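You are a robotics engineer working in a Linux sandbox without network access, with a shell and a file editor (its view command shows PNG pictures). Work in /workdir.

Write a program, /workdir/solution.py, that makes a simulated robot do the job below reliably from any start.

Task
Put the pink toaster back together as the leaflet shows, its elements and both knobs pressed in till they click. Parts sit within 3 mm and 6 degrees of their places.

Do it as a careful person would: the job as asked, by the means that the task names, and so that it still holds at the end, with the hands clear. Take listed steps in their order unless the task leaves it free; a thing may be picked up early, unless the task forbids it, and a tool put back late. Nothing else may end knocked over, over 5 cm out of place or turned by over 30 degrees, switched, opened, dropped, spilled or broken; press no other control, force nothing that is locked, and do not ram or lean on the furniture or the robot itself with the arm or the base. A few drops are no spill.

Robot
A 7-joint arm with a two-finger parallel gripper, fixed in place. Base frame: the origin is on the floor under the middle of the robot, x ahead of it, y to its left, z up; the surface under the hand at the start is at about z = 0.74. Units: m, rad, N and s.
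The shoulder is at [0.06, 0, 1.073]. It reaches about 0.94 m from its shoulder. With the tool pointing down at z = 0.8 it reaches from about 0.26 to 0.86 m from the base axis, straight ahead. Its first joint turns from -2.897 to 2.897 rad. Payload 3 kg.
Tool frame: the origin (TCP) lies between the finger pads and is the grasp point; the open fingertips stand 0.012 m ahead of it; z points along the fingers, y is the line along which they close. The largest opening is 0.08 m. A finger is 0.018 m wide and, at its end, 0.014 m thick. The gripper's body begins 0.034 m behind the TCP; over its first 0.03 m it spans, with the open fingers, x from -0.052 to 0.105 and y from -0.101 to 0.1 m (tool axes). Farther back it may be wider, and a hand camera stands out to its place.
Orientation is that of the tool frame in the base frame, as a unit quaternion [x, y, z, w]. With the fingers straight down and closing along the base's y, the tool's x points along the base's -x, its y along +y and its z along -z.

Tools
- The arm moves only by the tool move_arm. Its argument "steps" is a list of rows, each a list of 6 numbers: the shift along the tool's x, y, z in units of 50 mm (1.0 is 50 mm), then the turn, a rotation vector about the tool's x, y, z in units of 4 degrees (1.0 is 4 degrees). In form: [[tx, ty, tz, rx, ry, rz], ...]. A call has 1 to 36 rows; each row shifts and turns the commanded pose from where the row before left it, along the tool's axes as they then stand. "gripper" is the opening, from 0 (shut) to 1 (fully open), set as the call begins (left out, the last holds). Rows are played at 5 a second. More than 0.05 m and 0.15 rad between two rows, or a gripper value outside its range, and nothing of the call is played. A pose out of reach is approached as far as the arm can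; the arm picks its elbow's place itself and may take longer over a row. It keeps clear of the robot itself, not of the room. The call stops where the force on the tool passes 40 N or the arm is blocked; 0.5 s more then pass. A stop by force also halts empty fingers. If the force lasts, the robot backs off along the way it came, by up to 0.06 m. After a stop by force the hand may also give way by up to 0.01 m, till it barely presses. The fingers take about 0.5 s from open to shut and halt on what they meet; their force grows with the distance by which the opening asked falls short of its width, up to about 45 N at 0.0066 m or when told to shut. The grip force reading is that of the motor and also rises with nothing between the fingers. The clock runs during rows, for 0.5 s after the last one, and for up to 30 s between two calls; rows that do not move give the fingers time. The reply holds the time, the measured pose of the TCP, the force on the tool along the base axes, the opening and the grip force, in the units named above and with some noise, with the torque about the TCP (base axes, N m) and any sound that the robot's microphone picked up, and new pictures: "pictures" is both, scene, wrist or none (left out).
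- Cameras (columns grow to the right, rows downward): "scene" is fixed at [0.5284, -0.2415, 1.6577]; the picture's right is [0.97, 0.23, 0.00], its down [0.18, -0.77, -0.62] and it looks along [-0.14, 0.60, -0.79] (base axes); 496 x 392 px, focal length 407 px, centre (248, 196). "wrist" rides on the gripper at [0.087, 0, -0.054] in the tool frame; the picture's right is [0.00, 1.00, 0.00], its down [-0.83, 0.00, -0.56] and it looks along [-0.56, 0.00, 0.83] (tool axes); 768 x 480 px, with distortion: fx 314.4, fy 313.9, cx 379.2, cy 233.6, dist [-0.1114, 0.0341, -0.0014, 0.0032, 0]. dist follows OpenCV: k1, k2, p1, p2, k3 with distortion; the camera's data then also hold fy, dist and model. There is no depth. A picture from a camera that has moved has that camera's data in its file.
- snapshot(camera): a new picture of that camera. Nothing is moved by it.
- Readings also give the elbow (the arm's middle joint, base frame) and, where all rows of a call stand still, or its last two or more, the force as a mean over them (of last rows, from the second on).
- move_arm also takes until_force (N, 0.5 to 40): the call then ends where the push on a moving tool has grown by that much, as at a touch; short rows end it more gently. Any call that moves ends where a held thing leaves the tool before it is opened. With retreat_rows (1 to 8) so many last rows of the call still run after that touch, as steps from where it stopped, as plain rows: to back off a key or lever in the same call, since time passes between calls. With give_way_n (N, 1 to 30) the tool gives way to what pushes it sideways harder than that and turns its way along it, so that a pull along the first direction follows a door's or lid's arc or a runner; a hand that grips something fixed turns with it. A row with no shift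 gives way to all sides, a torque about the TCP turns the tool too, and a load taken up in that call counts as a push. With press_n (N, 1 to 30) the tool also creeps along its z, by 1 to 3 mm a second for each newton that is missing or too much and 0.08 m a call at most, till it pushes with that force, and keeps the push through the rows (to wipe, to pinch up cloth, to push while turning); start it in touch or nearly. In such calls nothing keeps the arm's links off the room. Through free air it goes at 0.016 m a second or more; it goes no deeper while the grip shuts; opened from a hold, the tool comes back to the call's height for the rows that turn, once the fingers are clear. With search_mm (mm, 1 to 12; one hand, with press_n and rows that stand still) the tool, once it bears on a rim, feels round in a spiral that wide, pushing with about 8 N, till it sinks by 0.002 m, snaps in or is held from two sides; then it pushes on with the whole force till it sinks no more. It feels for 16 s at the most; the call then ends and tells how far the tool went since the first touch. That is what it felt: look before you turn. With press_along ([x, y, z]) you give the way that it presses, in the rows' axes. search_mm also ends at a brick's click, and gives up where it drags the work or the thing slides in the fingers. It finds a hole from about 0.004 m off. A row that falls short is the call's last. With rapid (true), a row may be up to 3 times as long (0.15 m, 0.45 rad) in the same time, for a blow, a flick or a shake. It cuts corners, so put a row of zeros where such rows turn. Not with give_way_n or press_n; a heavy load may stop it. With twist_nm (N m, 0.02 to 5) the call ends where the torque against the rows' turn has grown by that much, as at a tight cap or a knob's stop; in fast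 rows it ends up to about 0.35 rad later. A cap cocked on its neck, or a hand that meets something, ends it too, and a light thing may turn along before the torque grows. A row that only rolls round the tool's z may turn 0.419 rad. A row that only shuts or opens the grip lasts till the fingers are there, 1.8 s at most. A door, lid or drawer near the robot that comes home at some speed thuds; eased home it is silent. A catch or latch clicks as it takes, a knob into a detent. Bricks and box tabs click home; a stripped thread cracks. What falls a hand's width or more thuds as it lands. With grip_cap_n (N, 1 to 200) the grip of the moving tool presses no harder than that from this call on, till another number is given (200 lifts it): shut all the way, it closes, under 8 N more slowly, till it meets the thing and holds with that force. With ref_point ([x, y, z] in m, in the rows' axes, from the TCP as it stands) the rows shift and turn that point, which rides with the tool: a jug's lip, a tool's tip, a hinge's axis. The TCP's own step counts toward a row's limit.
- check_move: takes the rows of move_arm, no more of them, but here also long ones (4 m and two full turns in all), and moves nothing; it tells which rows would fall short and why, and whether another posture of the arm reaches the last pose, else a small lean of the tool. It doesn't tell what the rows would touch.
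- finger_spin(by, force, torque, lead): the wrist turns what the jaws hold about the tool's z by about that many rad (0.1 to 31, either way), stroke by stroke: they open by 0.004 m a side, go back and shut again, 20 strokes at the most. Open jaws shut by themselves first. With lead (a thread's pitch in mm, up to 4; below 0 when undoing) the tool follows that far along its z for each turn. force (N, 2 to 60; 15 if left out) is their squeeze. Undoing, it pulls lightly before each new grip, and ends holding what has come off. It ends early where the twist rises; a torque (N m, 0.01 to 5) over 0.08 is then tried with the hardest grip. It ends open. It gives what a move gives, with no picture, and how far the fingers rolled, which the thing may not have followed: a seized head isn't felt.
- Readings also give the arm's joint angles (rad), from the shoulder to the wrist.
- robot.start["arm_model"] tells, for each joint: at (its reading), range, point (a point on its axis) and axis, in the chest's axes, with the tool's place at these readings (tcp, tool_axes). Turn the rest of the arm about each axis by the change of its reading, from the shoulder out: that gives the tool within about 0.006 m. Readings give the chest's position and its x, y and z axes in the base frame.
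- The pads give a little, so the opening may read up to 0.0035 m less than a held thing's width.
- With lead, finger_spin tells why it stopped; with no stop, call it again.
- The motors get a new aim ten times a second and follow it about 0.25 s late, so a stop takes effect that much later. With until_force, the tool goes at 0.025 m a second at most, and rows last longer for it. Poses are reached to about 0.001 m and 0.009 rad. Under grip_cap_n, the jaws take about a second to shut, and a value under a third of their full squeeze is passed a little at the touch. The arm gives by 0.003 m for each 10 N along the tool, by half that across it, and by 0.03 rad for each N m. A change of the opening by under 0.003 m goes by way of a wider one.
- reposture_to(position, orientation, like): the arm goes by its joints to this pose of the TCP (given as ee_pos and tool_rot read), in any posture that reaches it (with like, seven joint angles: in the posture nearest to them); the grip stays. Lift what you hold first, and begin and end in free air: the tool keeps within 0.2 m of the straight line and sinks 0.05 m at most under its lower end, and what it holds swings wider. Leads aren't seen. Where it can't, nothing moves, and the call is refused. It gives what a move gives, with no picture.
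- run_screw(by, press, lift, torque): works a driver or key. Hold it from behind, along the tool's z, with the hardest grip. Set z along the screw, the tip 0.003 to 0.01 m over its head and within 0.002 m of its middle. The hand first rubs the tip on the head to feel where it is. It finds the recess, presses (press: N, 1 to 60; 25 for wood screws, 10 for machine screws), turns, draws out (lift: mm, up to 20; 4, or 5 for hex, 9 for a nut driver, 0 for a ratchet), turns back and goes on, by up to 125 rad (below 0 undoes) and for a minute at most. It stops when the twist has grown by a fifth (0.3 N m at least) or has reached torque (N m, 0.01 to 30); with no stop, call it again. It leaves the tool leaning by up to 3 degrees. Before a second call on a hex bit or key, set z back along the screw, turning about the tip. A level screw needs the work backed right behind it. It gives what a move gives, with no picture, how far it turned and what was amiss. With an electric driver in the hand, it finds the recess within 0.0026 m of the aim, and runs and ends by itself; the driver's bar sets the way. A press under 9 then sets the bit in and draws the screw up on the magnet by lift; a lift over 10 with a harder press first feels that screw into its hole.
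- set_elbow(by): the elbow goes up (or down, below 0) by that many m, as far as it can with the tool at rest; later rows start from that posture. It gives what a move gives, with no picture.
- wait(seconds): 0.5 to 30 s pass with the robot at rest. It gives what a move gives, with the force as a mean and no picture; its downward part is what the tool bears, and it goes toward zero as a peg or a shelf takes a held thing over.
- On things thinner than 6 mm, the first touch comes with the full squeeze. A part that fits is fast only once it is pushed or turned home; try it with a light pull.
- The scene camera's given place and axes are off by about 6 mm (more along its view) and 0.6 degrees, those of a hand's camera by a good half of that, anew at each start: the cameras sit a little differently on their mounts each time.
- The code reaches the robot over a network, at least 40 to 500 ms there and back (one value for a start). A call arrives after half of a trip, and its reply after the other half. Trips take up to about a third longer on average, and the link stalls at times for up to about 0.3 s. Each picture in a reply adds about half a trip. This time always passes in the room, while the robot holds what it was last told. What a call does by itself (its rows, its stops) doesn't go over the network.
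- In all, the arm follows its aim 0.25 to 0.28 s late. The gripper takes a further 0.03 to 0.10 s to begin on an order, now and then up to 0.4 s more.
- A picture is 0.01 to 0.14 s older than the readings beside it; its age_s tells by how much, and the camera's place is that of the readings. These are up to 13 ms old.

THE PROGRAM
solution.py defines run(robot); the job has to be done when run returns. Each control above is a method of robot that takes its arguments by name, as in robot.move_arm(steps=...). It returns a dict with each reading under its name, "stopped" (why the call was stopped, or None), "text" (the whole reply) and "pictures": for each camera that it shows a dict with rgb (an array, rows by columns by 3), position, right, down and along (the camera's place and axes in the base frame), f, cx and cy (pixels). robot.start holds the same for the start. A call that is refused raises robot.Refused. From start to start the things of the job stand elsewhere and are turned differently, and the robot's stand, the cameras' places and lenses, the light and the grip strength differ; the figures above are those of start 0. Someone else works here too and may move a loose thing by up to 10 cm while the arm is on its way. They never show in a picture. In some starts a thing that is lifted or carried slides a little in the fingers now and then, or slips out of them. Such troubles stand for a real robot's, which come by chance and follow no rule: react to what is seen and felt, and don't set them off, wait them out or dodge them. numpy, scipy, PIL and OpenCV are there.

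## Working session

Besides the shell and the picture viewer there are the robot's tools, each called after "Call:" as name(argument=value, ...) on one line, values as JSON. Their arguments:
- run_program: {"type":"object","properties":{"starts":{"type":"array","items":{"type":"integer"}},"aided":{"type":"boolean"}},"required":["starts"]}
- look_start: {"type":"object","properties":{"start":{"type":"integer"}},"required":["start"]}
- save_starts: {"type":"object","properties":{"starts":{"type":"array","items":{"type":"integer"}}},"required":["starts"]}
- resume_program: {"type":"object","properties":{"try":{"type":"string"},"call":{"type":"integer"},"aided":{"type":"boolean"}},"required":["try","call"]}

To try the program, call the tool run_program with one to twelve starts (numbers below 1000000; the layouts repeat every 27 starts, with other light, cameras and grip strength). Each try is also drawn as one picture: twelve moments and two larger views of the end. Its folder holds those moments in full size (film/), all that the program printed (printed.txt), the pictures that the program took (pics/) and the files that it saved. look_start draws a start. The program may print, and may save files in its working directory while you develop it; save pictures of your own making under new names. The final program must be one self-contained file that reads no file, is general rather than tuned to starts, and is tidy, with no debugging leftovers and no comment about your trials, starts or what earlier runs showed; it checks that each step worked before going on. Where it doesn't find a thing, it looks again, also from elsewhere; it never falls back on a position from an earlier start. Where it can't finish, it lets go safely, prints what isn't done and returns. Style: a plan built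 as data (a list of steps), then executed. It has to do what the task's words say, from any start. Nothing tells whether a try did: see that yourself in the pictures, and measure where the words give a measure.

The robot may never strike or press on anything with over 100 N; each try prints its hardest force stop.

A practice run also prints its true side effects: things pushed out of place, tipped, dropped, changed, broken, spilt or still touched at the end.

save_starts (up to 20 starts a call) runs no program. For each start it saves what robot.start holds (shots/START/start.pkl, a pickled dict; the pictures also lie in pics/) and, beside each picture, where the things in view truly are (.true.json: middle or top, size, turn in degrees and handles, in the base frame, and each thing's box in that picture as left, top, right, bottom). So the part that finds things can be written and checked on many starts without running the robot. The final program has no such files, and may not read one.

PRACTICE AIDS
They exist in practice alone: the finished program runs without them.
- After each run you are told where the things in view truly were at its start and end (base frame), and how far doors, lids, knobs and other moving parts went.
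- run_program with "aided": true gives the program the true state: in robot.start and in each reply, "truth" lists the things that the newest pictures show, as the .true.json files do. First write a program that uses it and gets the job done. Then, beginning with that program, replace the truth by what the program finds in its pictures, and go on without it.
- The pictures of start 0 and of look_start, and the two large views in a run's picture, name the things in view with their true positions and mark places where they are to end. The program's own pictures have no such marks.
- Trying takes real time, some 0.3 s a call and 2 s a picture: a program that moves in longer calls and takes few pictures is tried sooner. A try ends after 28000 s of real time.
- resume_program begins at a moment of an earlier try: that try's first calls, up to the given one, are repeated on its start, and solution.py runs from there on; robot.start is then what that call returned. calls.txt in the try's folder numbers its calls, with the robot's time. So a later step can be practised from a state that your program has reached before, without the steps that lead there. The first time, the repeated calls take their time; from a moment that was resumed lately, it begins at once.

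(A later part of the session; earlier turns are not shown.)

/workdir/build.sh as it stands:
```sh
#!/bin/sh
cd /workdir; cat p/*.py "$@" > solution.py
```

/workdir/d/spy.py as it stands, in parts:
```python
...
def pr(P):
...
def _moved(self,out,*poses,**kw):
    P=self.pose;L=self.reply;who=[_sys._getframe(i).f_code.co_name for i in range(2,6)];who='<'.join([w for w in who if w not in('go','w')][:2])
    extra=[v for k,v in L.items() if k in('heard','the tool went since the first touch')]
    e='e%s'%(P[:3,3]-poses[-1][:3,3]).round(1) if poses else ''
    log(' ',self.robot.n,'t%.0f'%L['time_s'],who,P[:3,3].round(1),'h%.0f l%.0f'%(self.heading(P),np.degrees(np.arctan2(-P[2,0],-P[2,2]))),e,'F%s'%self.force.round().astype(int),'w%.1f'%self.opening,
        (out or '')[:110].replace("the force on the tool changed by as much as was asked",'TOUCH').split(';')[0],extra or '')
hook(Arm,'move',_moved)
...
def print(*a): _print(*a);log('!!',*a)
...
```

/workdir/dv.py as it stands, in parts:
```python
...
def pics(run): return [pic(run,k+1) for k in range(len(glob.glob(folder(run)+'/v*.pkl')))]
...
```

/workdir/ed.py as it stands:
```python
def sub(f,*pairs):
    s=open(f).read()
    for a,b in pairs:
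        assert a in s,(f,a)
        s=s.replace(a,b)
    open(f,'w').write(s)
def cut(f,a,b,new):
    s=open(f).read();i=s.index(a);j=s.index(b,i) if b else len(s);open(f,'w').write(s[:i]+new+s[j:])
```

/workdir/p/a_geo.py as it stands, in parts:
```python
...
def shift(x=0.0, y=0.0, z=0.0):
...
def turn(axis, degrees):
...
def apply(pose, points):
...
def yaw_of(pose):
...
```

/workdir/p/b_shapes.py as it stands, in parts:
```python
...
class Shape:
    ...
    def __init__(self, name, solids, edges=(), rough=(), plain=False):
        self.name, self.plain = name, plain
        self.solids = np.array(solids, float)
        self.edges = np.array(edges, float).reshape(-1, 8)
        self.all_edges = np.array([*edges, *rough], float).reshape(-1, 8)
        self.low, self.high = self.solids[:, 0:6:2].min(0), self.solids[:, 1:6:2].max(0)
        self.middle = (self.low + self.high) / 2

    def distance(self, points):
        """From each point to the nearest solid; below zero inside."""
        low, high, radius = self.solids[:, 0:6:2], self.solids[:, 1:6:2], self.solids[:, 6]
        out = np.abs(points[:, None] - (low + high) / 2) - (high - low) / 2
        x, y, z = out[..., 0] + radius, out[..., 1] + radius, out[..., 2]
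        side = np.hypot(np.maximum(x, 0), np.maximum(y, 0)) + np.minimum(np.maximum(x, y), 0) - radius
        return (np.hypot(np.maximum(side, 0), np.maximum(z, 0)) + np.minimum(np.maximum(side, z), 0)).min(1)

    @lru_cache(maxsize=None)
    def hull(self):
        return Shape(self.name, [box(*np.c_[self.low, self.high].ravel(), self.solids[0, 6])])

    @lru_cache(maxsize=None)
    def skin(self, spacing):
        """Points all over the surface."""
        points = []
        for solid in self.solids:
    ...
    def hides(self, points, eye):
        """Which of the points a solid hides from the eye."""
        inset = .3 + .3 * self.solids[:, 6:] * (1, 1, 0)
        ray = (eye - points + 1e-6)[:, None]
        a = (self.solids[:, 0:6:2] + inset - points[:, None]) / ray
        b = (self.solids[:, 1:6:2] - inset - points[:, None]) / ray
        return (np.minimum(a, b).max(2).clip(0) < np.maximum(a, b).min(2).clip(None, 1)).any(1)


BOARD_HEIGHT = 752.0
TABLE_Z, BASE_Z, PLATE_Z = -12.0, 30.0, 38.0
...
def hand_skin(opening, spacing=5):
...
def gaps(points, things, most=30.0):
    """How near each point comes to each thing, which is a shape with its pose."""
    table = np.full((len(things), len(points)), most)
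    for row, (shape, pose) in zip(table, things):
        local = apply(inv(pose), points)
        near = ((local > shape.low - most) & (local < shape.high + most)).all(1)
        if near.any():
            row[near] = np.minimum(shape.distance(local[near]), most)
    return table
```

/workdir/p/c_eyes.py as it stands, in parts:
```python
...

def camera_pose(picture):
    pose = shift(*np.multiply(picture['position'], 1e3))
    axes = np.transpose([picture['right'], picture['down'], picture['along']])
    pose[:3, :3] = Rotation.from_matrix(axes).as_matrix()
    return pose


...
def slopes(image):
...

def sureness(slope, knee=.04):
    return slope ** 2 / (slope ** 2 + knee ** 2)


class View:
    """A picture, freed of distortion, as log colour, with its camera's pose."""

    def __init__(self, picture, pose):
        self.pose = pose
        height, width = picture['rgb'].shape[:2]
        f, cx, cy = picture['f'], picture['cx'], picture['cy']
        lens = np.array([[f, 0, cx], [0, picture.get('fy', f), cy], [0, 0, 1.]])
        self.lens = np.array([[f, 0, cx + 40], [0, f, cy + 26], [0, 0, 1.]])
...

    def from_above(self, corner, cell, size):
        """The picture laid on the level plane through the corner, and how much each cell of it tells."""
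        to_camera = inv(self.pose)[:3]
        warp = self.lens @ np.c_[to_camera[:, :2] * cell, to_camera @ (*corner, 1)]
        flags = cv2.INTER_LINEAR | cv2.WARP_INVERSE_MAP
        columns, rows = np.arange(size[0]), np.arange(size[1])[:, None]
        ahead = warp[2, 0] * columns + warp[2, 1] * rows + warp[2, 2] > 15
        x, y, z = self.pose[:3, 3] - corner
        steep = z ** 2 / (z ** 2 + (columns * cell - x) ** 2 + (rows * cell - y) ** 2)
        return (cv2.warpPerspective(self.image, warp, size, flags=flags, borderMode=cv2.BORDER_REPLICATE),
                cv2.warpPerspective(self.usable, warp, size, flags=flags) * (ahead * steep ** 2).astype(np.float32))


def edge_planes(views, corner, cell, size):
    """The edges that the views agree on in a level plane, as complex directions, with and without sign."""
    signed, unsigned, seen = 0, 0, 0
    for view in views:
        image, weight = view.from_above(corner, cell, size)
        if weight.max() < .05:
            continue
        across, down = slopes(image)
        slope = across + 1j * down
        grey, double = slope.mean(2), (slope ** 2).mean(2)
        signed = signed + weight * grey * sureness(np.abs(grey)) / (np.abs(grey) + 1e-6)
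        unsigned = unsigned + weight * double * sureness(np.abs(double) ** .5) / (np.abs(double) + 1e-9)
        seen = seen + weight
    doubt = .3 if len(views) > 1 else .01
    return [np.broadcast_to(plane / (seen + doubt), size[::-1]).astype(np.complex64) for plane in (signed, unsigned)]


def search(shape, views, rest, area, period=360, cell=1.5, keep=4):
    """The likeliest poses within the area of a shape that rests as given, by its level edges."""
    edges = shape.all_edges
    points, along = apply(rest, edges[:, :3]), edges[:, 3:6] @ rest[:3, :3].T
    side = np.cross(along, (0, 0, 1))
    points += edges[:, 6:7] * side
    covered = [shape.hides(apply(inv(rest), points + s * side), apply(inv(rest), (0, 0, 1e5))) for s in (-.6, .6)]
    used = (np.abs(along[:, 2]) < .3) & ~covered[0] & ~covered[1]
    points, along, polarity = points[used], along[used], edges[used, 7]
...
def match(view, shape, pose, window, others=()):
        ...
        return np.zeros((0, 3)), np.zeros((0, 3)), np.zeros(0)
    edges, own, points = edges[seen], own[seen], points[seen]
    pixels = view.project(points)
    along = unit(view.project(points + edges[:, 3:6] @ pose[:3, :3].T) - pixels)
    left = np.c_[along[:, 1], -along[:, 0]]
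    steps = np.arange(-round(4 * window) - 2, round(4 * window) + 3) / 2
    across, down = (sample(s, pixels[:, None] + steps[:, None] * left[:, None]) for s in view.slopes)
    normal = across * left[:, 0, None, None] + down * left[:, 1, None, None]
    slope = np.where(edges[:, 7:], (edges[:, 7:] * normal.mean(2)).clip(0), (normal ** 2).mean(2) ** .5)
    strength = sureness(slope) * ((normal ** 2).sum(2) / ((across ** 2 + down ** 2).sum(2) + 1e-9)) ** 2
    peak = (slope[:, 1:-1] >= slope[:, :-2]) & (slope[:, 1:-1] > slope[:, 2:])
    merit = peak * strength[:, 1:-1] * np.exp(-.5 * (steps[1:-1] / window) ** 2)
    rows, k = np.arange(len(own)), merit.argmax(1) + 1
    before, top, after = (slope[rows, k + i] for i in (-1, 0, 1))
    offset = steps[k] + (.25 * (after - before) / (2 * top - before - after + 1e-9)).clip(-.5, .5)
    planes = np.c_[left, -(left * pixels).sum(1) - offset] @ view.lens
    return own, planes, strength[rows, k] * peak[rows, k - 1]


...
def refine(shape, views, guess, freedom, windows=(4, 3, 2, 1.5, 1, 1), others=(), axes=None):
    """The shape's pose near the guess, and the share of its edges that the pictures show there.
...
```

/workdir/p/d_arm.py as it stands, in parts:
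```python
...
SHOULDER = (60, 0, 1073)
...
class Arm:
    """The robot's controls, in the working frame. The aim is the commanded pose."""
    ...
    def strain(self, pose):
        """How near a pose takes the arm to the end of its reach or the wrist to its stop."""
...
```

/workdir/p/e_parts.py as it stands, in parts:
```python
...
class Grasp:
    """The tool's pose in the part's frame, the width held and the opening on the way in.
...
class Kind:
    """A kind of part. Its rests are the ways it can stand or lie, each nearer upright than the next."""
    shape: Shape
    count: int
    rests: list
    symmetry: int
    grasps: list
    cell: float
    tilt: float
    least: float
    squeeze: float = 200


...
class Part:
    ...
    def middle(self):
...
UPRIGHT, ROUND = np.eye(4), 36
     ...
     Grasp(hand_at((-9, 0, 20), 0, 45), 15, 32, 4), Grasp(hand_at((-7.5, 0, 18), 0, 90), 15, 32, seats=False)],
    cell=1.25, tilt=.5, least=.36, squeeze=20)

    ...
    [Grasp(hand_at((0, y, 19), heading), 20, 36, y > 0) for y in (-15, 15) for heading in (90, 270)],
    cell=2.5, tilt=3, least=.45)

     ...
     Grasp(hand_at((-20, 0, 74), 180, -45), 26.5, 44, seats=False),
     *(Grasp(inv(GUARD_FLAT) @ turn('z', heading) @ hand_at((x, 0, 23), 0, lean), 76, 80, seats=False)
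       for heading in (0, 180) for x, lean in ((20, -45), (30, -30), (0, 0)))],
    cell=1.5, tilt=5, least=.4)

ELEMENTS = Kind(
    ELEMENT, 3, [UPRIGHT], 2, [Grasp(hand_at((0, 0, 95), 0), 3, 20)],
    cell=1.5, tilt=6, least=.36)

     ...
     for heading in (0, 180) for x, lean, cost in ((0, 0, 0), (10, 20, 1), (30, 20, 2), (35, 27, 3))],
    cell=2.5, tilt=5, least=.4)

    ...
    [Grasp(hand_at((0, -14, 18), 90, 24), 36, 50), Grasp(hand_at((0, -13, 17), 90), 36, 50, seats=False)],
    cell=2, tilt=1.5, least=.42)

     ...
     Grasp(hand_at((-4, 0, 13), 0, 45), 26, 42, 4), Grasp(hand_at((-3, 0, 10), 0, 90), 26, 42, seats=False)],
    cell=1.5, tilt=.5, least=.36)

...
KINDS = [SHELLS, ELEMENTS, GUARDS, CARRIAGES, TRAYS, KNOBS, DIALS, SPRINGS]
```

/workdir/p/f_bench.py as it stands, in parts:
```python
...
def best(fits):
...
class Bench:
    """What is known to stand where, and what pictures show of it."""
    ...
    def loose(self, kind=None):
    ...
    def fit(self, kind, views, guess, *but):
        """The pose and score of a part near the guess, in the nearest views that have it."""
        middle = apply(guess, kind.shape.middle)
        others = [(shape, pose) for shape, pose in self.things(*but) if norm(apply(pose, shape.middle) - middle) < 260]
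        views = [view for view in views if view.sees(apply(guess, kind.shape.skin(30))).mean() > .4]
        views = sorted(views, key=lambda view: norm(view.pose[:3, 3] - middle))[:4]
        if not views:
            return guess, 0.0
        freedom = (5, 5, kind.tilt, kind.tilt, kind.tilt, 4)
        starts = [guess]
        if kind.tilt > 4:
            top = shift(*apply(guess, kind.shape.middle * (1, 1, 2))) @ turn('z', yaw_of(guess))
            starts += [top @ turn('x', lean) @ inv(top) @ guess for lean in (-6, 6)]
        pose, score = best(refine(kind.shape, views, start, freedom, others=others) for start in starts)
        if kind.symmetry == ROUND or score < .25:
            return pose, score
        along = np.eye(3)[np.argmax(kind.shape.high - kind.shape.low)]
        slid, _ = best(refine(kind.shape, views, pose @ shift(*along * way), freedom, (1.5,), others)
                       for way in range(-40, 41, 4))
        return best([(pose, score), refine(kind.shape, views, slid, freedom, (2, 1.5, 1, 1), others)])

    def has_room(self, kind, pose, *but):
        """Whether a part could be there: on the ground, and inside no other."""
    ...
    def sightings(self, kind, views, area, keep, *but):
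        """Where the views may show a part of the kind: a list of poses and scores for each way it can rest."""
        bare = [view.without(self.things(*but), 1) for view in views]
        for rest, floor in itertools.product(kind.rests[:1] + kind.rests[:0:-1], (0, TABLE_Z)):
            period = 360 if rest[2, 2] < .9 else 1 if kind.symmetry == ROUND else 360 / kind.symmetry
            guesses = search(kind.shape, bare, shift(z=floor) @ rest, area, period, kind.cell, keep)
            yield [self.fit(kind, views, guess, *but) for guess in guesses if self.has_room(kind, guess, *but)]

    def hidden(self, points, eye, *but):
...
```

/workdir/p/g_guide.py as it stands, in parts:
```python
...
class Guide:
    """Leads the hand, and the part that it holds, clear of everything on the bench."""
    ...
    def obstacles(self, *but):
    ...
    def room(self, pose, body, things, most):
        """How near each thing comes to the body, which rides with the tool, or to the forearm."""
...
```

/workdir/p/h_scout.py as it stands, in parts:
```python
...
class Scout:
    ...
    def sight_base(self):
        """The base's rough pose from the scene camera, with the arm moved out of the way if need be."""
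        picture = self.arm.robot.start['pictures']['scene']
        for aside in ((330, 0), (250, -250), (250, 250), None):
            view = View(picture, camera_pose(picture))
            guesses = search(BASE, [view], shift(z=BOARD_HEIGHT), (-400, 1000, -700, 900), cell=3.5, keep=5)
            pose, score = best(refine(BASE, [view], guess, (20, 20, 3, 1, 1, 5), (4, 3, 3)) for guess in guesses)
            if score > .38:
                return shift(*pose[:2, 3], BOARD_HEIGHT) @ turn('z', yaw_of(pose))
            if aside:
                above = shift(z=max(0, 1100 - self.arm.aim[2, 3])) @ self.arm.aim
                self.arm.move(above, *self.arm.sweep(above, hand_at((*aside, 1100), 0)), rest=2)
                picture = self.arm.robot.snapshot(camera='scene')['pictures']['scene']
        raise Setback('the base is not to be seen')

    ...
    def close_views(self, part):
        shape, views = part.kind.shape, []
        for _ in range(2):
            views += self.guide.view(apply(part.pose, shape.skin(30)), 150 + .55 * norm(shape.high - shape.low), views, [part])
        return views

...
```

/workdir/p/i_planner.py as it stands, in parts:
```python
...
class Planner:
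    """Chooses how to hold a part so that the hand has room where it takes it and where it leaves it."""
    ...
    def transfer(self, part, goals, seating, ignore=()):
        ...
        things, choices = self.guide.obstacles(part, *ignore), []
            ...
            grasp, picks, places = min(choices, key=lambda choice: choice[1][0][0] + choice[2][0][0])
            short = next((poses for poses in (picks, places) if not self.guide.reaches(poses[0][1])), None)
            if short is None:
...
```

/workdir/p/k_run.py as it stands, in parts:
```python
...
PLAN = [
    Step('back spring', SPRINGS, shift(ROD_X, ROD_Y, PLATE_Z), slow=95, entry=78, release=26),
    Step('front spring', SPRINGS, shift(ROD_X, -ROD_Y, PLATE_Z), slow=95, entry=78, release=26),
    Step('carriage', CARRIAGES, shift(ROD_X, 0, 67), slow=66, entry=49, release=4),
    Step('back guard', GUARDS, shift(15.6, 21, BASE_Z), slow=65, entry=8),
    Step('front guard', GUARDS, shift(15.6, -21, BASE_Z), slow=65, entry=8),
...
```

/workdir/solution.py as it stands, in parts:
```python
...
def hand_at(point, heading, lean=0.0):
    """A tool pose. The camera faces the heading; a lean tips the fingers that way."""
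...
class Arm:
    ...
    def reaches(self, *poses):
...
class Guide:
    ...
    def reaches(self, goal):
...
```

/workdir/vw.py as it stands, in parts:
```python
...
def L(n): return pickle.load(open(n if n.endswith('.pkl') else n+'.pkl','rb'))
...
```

```bash
cd /workdir; python - <<'E'
from ed import *
cut('p/b_shapes.py',"    def distance(","    @lru_cache",'''    def distance(self, points):
        """From each point to the nearest solid; below zero inside."""
        bounds, radius = self.solids[:, :6].T[..., None], self.solids[:, 6:]
        x, y, z = (np.maximum(bounds[2 * i] - points[:, i], points[:, i] - bounds[2 * i + 1]) for i in range(3))
        x, y = x + radius, y + radius
        side = np.hypot(np.maximum(x, 0), np.maximum(y, 0)) + np.minimum(np.maximum(x, y), 0) - radius
        return (np.hypot(np.maximum(side, 0), np.maximum(z, 0)) + np.minimum(np.maximum(side, z), 0)).min(0)

''')
cut('p/b_shapes.py',"        inset = .3 +","\n\nBOARD_HEIGHT",'''        inset = .3 + .3 * self.solids[:, 6:] * (1, 1, 0)
        ray, enter, leave = eye - points + 1e-6, 0, 1
        for i in range(3):
            a, b = ((self.solids[:, 2 * i + k] + sign * inset[:, i])[:, None] for k, sign in ((0, 1), (1, -1)))
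            a, b = (a - points[:, i]) / ray[:, i], (b - points[:, i]) / ray[:, i]
            enter, leave = np.maximum(enter, np.minimum(a, b)), np.minimum(leave, np.maximum(a, b))
        return (enter < leave).any(0)
''')
sub('p/b_shapes.py',("near = ((local > shape.low - most) & (local < shape.high + most)).all(1)","near = np.logical_and.reduce([abs(local[:, i] - shape.middle[i]) < shape.size[i] / 2 + most for i in range(3)])"),
("self.middle = (self.low + self.high) / 2","self.middle, self.size = (self.low + self.high) / 2, self.high - self.low"))
cut('p/c_eyes.py',"    def from_above(","def search",'''    def from_above(self, corner, cell, size):
        """The picture laid on the level plane through the corner, and how much each cell of it tells."""
        to_camera = inv(self.pose)[:3]
        warp = self.lens @ np.c_[to_camera[:, :2] * cell, to_camera @ (*corner, 1)]
        flags = cv2.INTER_LINEAR | cv2.WARP_INVERSE_MAP
        columns, rows = np.arange(size[0], dtype=np.float32), np.arange(size[1], dtype=np.float32)[:, None]
        (a, b, c), (x, y, z) = warp[2].tolist(), (self.pose[:3, 3] - corner).tolist()
        steep = z ** 2 / (z ** 2 + (columns * cell - x) ** 2 + (rows * cell - y) ** 2)
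        return (cv2.warpPerspective(self.image, warp, size, flags=flags, borderMode=cv2.BORDER_REPLICATE),
                cv2.warpPerspective(self.usable, warp, size, flags=flags) * (a * columns + b * rows + c > 15) * steep ** 2)


def grey(image):
    return (image[..., 0] + image[..., 1] + image[..., 2]) / 3


def edge_planes(views, corner, cell, size):
    """The edges that the views agree on in a level plane, as complex directions, with and without sign."""
    signed, unsigned = np.zeros((2, *size[::-1]), np.complex64)
    seen = np.full(size[::-1], .3 if len(views) > 1 else .01, np.float32)
    for view in views:
        image, weight = view.from_above(corner, cell, size)
        x, y, width, height = cv2.boundingRect((weight > .04).astype(np.uint8))
        if width > 2 and height > 2:
            part = np.s_[y:y + height, x:x + width]
            across, down = slopes(image[part])
            slope = grey(across) + 1j * grey(down)
            double = grey(across ** 2 - down ** 2) + 2j * grey(across * down)
            signed[part] += slope * (weight[part] * abs(slope) / (abs(slope) ** 2 + KNEE ** 2))
            unsigned[part] += double * (weight[part] / (abs(double) + KNEE ** 2))
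            seen[part] += weight[part]
    return signed / seen, unsigned / seen


''')
cut('p/c_eyes.py',"def sureness","class View","")
sub('p/c_eyes.py',("def camera_pose","KNEE = .04\n\n\ndef camera_pose"),
("""    slope = np.where(edges[:, 7:], (edges[:, 7:] * normal.mean(2)).clip(0), (normal ** 2).mean(2) ** .5)
    strength = sureness(slope) * ((normal ** 2).sum(2) / ((across ** 2 + down ** 2).sum(2) + 1e-9)) ** 2
""","""    power = grey(normal ** 2)
    slope = np.where(edges[:, 7:], (edges[:, 7:] * grey(normal)).clip(0), power ** .5)
    strength = slope ** 2 / (slope ** 2 + KNEE ** 2) * (power / (grey(across ** 2 + down ** 2) + 1e-9)) ** 2
"""),("KNEE = .04\n","KNEE = .04  # the slope of log brightness, per pixel, at which an edge counts as half sure\n"))
sub('p/f_bench.py',("np.argmax(kind.shape.high - kind.shape.low)","np.argmax(kind.shape.size)"),
("""        freedom = (5, 5, kind.tilt, kind.tilt, kind.tilt, 4)
        starts = [guess]
        if kind.tilt > 4:
            top = shift(*apply(guess, kind.shape.middle * (1, 1, 2))) @ turn('z', yaw_of(guess))
            starts += [top @ turn('x', lean) @ inv(top) @ guess for lean in (-6, 6)]
""","""        freedom, starts = (5, 5, kind.lift, kind.tilt, kind.tilt, 4), [guess]
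        if kind.tilt > 4:
            for height, lean in itertools.product((0, kind.shape.high[2]), (-4, 4)):
                starts.append(guess @ shift(z=height) @ turn('x', lean) @ shift(z=-height))
"""),
("""            yield [self.fit(kind, views, guess, *but) for guess in guesses if self.has_room(kind, guess, *but)]
""","""            fits = [self.fit(kind, views, guess, *but) for guess in guesses if self.has_room(kind, guess, *but)]
            yield [(pose, score) for pose, score in fits if self.has_room(kind, pose, *but)]
"""),
("""        pose, score = best(refine(kind.shape, views, start, freedom, others=others) for start in starts)
        if kind.symmetry == ROUND or score < .25:
            return pose, score
        along = np.eye(3)[np.argmax(kind.shape.size)]
        slid, _ = best(refine(kind.shape, views, pose @ shift(*along * way), freedom, (1.5,), others)
                       for way in range(-40, 41, 4))
""","""        pose, score = best(refine(kind.shape, views, start, freedom, (4, 3, 2)) for start in starts)
        pose, score = refine(kind.shape, views, pose, freedom, (2, 1.5, 1, 1), others)
        if kind.symmetry == ROUND or score < .25:
            return pose, score
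        along = np.eye(3)[np.argmax(kind.shape.size)]
        slid, _ = best(refine(kind.shape, views, pose @ shift(*along * way), freedom, (2,), others)
                       for way in range(-40, 41, 5) if way)
"""))
sub('p/h_scout.py',("norm(shape.high - shape.low)","norm(shape.size)"))
sub('p/e_parts.py',("    tilt: float\n","    lift: float\n    tilt: float\n"),("cell=1.25, tilt","cell=1.25, lift=.5, tilt"),("cell=2.5, tilt=3","cell=2.5, lift=4, tilt=3"),("cell=1.5, tilt=5","cell=1.5, lift=3, tilt=5"),
("cell=1.5, tilt=6","cell=1.5, lift=.7, tilt=6"),("cell=2.5, tilt=5","cell=2.5, lift=4, tilt=5"),("cell=2, tilt=1.5","cell=2, lift=1, tilt=1.5"),("cell=1.5, tilt=.5","cell=1.5, lift=.5, tilt=.5"),
("76, 80, seats=False)\n       for heading in (0, 180) for x, lean in ((20, -45), (30, -30), (0, 0)))]","76, 80, cost, seats=False)\n       for heading in (0, 180) for x, lean, cost in ((20, -45, 0), (25, -36, 4), (0, 0, 0)))]"))
E
cat > t12.py <<'E'
from fitdim import *
import types
def fake(p):
    arm=Arm.__new__(Arm);arm.frame=p['frame'];arm.shoulder=apply(inv(arm.frame),SHOULDER);arm.aim=inv(arm.frame)@p['hand'];arm.reaches=lambda *a:True
    arm.lens=inv(p['hand'])@camera_pose(p)
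    b=Bench();K={k.shape.name:k for k in KINDS};b.parts=[Part(K[n],P,f) for n,P,f in p['parts']];g=Guide(arm,b);return arm,b,g,Planner(g)
if __name__=='__main__':
  for s in (29,47):
    P=[p for p in pics(s) if p['step']=='middle element'];arm,b,g,pl=fake(P[0])
    print([pr(e.pose) for e in b.loose(ELEMENTS)])
    V=[view(p) for p in P[:2]];e=min(b.loose(ELEMENTS),key=lambda p:norm(p.middle));t=time.time();Q,q=b.fit(ELEMENTS,V,e.pose,e);print(pr(Q),q,time.time()-t,[pr(v.pose) for v in V]);e.pose=Q
    th=g.obstacles(e)
    for H in (Q@ELEMENTS.grasps[0].pose,PLAN[5].seat@turn('z',180)@ELEMENTS.grasps[0].pose):
        print([(t[0].name,round(r,1)) for t,r in zip(th,g.room(H,hand_skin(20),th,12)) if r<12],arm.strain(H))
E
python t12.py; time OMP_NUM_THREADS=1 python t9.py 55; python -c "
from vw import *
m=L('shots/0/start')['arm_model'];print(m)"
```

```text
['[194.1 -11.8   0.1] rv[89.9 -0.1 -3.5]', '[280.  -11.5  -2.1] rv[90.1 -0.8 -3.1]', '[236.7 -11.9  -0.2] rv[89.8 -0.2 -3. ]']
[193.8 -13.3   0.3] rv[89.9  0.  -4.9] 0.5242452774332206 0.26291799545288086 ['[212.5 -52.6 285.4] rv[-150.4    0.2  169.5]', '[ 110.5 -148.3  231.4] rv[149.7  -0.  139.8]']
[('base', np.int64(5)), ('carriage', np.int64(0))] 0.1669052176467677
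[('guard', np.int64(6)), ('guard', np.int64(6))] 0.07868709608163016
['[236.2 -11.9   0.2] rv[90.   0.  -3.1]', '[279.9 -11.8   0.2] rv[90.1 -0.1 -3.5]', '[193.9 -11.7   0.4] rv[89.9 -0.1 -3.5]']
[194.2 -12.    0.3] rv[89.9  0.4 -6.4] 0.5388099710529569 0.26091909408569336 ['[216.7 -49.1 286.8] rv[-150.    -0.2  170.4]', '[ 113.8 -151.2  234.7] rv[149.8  -0.1 140.3]']
[('base', np.int64(3)), ('guard', np.int64(11)), ('guard', np.int64(11)), ('carriage', np.int64(-1))] 0.12726644144524343
[('guard', np.int64(6)), ('guard', np.int64(6))] 0.1056194875145285
55 shell 5s  0.64[1 0 0] 0.13X(343,-144) /
55 element 5s  0.55[ 1 -1  0] 0.54[1 0 0] 0.53[2 0 0] /
55 guard 20s  0.61[ 1 -1  0] / 0.25X(-321,-197) / 0.67[ 1 -1  1] /
55 carriage 3s  0.73[0 0 0] 0.12X(-237,-180) /
55 tray 3s  0.63[ 1  0 -2] /
55 knob 1s  0.74[0 0 0] 0.21X(-87,-176) /
55 dial 3s  0.34X(-120,94) / 0.56[1 0 0] 0.15X(214,-59) /
55 spring 7s  0.66[1 0 0] 0.14X(223,53) / 0.12X(590,-166) / 0.35X(431,-25) / 0.29X(441,51) /
{'at': [1.34687, -0.12654, 0.06091, 2.28289, 0.00925, 0.98541, 1.40237], 'range': [[-2.86234, 2.86234], [-1.72788, 1.72788], [-2.86234, 2.86234], [0.10472, 3.03687], [-2.86234, 2.86234], [-0.57596, 3.12414], [-3.64774, 2.07694]], 'point': [[0.06, 0.0, 0.0], [0.06, 0.0, 0.0], [0.0511, -0.0389, 0.3135], [0.0644, 0.0419, 0.3239], [0.125, 0.4024, 0.1803], [0.125, 0.4024, 0.1803], [0.1397, 0.4891, 0.0733]], 'axis': [[0.0, 0.0, 1.0], [-0.9751, 0.222, 0.0], [-0.028, -0.123, 0.992], [-0.9866, 0.1627, -0.0077], [0.1398, 0.8215, -0.5528], [-0.9858, 0.1677, 0.0], [0.0, -0.0003, -1.0]], 'slides': [False, False, False, False, False, False, False], 'tcp': [0.1397, 0.4891, -0.0267], 'tool_axes': [[-1.0, 0.0, 0.0], [0.0, 1.0, -0.0003], [0.0, -0.0003, -1.0]]}
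real	0m56.940s
user	0m45.928s
sys	0m9.149s
```

```bash
cd /workdir; python - <<'E'
from ed import *
sub('p/e_parts.py',("[Grasp(hand_at((0, 0, 95), 0), 3, 20)]","[Grasp(hand_at((x, 0, 95), 0), 3, 16, abs(x) / 15) for x in (0, -14, 14)]"))
sub('p/i_planner.py',("if not self.guide.reaches(poses[0][1])","if not self.guide.reaches(shift(z=-6) @ poses[0][1])"))
sub('d/spy.py',("        (out or '')[:110]","        L['joint angles'] if out and 'blocked' in out else '',(out or '')[:110]"))
E
./build.sh d/spy.py; python -c "exec(open('solution.py').read())"
```

```text
(no output)
```

Call:
run_program(starts=[29,32,41,49], aided=true)

```text
start 29: the program ran to its end; ended at 932 s after 556 calls; force stops 0; side effects: toaster crumbs is still touched; picture: runs/015_start29/film.png
truly, at the start (base frame, m): copper spring middle [0.614, 0.391, 0.767], turned 87.0 degrees; copper spring middle [0.445, 0.263, 0.767], turned 38.0 degrees; bread carriage middle [0.475, -0.082, 0.773], turned -90.0 degrees; wire guard middle [0.615, -0.11, 0.79], turned 0.0 degrees; wire guard middle [0.615, -0.18, 0.79], turned 0.0 degrees; pink toaster shell middle [0.633, 0.545, 0.817], turned -90.0 degrees; crumb tray middle [0.495, 0.567, 0.762], turned 0.0 degrees; heating element middle [0.615, 0.043, 0.801], turned 0.0 degrees; heating element middle [0.615, 0.0, 0.801], turned 0.0 degrees; heating element middle [0.615, -0.043, 0.801], turned 0.0 degrees; red lever knob middle [0.429, 0.358, 0.762], turned -172.0 degrees; cream dial middle [0.499, 0.082, 0.761], turned 74.0 degrees; toaster parts board middle [0.562, 0.225, 0.754], turned -90.0 degrees; toaster base middle [0.62, 0.233, 0.81], turned -90.0 degrees; toaster leaflet middle [0.815, -0.085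, 0.873], turned -90.0 degrees
truly, at the end (base frame, m): bread carriage middle [0.627, 0.17, 0.832], turned -90.0 degrees; pink toaster shell middle [0.626, 0.209, 0.847], turned -90.0 degrees; crumb tray middle [0.488, 0.593, 0.762], turned -90.0 degrees; heating element middle [0.627, 0.222, 0.832], turned 90.0 degrees; heating element middle [0.669, 0.222, 0.832], turned 90.0 degrees; red lever knob middle [0.429, 0.358, 0.762], turned -172.0 degrees; cream dial middle [0.499, 0.082, 0.761], turned 74.0 degrees; pink mailer left inner wall middle [0.602, 0.354, 0.523], turned to -0.1 degrees (shut 90.0, open 0.0); toaster parts board middle [0.562, 0.225, 0.754], turned -90.0 degrees; pink mailer left wall top middle [0.602, 0.322, 0.523], turned to -0.2 degrees (shut 90.0, open 0.0); toaster base middle [0.62, 0.233, 0.81], turned -90.0 degrees; pink mailer left front ear middle [0.521, 0.279, 0.522], turned to -0.1 degrees (shut 90.0, open 0.0); pink mailer left outer wall middle [0.602, 0.289, 0.522], turned to 1.0 degrees (shut 90.0, open 0.0)
truly, parts that move: top dresser drawer slides from 0 (shut) to 475 (open) mm: 0 at the start, 0 to 0 on the way, 0 at the end; pink mailer left front ear turns from 90 (shut) to 0 (open) degrees: -0.1 at the start, -0.1 to -0.1 on the way, -0.1 at the end; pink mailer left inner wall turns from 90 (shut) to 0 (open) degrees: -0.1 at the start, -0.1 to -0.1 on the way, -0.1 at the end; pink mailer left wall top turns from 90 (shut) to 0 (open) degrees: -0.2 at the start, -0.2 to -0.2 on the way, -0.2 at the end; pink mailer left outer wall turns from 90 (shut) to 0 (open) degrees: 1 at the start, 1 to 1 on the way, 1 at the end
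crumb tray: the fingers met something beside the tray
EXC

start 32: the program ran to its end; ended at 429 s after 174 calls; force stops 0; side effects: none; picture: runs/015_start32/film.png
truly, at the start (base frame, m): copper spring middle [0.482, 0.269, 0.767], turned -135.0 degrees; bread carriage middle [0.525, -0.032, 0.773], turned -90.0 degrees; wire guard middle [0.665, -0.06, 0.79], turned 0.0 degrees; wire guard middle [0.665, -0.13, 0.79], turned 0.0 degrees; pink toaster shell middle [0.683, 0.595, 0.817], turned -90.0 degrees; crumb tray middle [0.545, 0.617, 0.762], turned 0.0 degrees; heating element middle [0.665, 0.093, 0.801], turned 0.0 degrees; heating element middle [0.665, 0.05, 0.801], turned 0.0 degrees; heating element middle [0.665, 0.007, 0.801], turned 0.0 degrees; red lever knob middle [0.487, 0.347, 0.762], turned 12.0 degrees; cream dial middle [0.517, 0.457, 0.761], turned 162.0 degrees; toaster parts board middle [0.612, 0.275, 0.754], turned -90.0 degrees; toaster base middle [0.67, 0.283, 0.81], turned -90.0 degrees
truly, at the end (base frame, m): copper spring middle [0.482, 0.269, 0.767], turned -135.0 degrees; copper spring middle [0.768, 0.426, 0.755], turned -4.0 degrees; bread carriage middle [0.525, -0.032, 0.773], turned -90.0 degrees; wire guard middle [0.665, -0.06, 0.79], turned 0.0 degrees; wire guard middle [0.665, -0.13, 0.79], turned 0.0 degrees; pink toaster shell middle [0.683, 0.595, 0.817], turned -90.0 degrees; crumb tray middle [0.545, 0.617, 0.762], turned 0.0 degrees; heating element middle [0.665, 0.093, 0.801], turned 0.0 degrees; heating element middle [0.665, 0.05, 0.801], turned 0.0 degrees; heating element middle [0.665, 0.007, 0.801], turned 0.0 degrees; red lever knob middle [0.487, 0.347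, 0.762], turned 12.0 degrees; cream dial middle [0.517, 0.457, 0.761], turned 162.0 degrees; toaster base middle [0.67, 0.283, 0.81], turned -90.0 degrees; toaster parts board middle [0.612, 0.275, 0.754], turned -90.0 degrees
truly, parts that move: pink mailer front wall turns from 90 (shut) to 0 (open) degrees: -0.4 at the start, -0.4 to -0.4 on the way, -0.4 at the end; pink mailer left front ear turns from 90 (shut) to 0 (open) degrees: -0 at the start, -0 to -0 on the way, -0 at the end; pink mailer right front ear turns from 90 (shut) to 0 (open) degrees: 0.3 at the start, 0.3 to 0.3 on the way, 0.3 at the end
back spring: there is no way to take the shell
EXC

start 41: the program ran to its end; ended at 446 s after 200 calls; force stops 0; side effects: none; picture: runs/015_start41/film.png
truly, at the start (base frame, m): copper spring middle [0.205, 0.602, 0.767], turned 166.0 degrees; bread carriage middle [0.571, 0.242, 0.773], turned -45.0 degrees; wire guard middle [0.799, 0.201, 0.778], turned -174.0 degrees; wire guard middle [0.739, 0.272, 0.79], turned 45.0 degrees; pink toaster shell middle [0.239, 0.798, 0.817], turned -45.0 degrees; crumb tray middle [0.126, 0.716, 0.762], turned 45.0 degrees; heating element middle [0.582, 0.43, 0.801], turned 45.0 degrees; heating element middle [0.612, 0.399, 0.801], turned 45.0 degrees; heating element middle [0.642, 0.369, 0.801], turned 45.0 degrees; red lever knob middle [0.347, 0.411, 0.762], turned -148.0 degrees; cream dial middle [0.149, 0.589, 0.761], turned 47.0 degrees
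truly, at the end (base frame, m): bread carriage middle [0.571, 0.242, 0.773], turned -45.0 degrees; wire guard middle [0.799, 0.201, 0.778], turned -174.0 degrees; wire guard middle [0.739, 0.272, 0.79], turned 45.0 degrees; pink toaster shell middle [0.239, 0.798, 0.817], turned -45.0 degrees; crumb tray middle [0.126, 0.716, 0.762], turned 45.0 degrees; heating element middle [0.612, 0.399, 0.801], turned 45.0 degrees; heating element middle [0.642, 0.369, 0.801], turned 45.0 degrees; red lever knob middle [0.347, 0.411, 0.762], turned -148.0 degrees; cream dial middle [0.149, 0.589, 0.761], turned 47.0 degrees; toaster leaflet middle [0.813, 0.48, 0.873], turned -45.0 degrees; toaster parts board middle [0.415, 0.521, 0.754], turned -45.0 degrees; toaster base middle [0.451, 0.567, 0.81], turned -45.0 degrees
truly, parts that move: pink mailer left front ear turns from 90 (shut) to 0 (open) degrees: 0 at the start, 0 to 0 on the way, 0 at the end
front spring: the spring is not where it was
EXC

start 49: the program ran to its end; ended at 255 s after 137 calls; force stops 0; side effects: none; picture: runs/015_start49/film.png
truly, at the start (base frame, m): copper spring middle [0.365, 0.41, 0.767], turned -90.0 degrees; copper spring middle [0.621, 0.302, 0.755], turned 126.0 degrees; bread carriage middle [0.375, -0.132, 0.773], turned -90.0 degrees; wire guard middle [0.515, -0.16, 0.79], turned 0.0 degrees; wire guard middle [0.421, -0.329, 0.753], turned -32.0 degrees; pink toaster shell middle [0.647, 0.498, 0.813], turned 92.0 degrees; crumb tray middle [0.395, 0.517, 0.762], turned 0.0 degrees; heating element middle [0.515, -0.007, 0.801], turned 0.0 degrees; heating element middle [0.515, -0.05, 0.801], turned 0.0 degrees; heating element middle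 [0.515, -0.093, 0.801], turned 0.0 degrees; red lever knob middle [0.333, 0.297, 0.762], turned -40.0 degrees; cream dial middle [0.365, 0.368, 0.761], turned -87.0 degrees; toaster leaflet middle [0.715, -0.135, 0.873], turned -90.0 degrees; toaster parts board middle [0.462, 0.175, 0.754], turned -90.0 degrees; toaster base middle [0.52, 0.183, 0.81], turned -90.0 degrees
truly, at the end (base frame, m): copper spring middle [0.621, 0.302, 0.755], turned 126.0 degrees; bread carriage middle [0.375, -0.132, 0.773], turned -90.0 degrees; wire guard middle [0.515, -0.16, 0.79], turned 0.0 degrees; wire guard middle [0.421, -0.329, 0.753], turned -32.0 degrees; pink toaster shell middle [0.647, 0.498, 0.813], turned 92.0 degrees; crumb tray middle [0.395, 0.517, 0.762], turned 0.0 degrees; heating element middle [0.515, -0.007, 0.801], turned 0.0 degrees; heating element middle [0.515, -0.05, 0.801], turned 0.0 degrees; heating element middle [0.515, -0.093, 0.801], turned 0.0 degrees; red lever knob middle [0.333, 0.297, 0.762], turned -40.0 degrees; toaster leaflet middle [0.715, -0.135, 0.873], turned -90.0 degrees; toaster parts board middle [0.462, 0.175, 0.754], turned -90.0 degrees; cooling rack middle [0.5, -0.7, 0.923], turned 90.0 degrees
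front spring: the spring is not where it was
EXC
```

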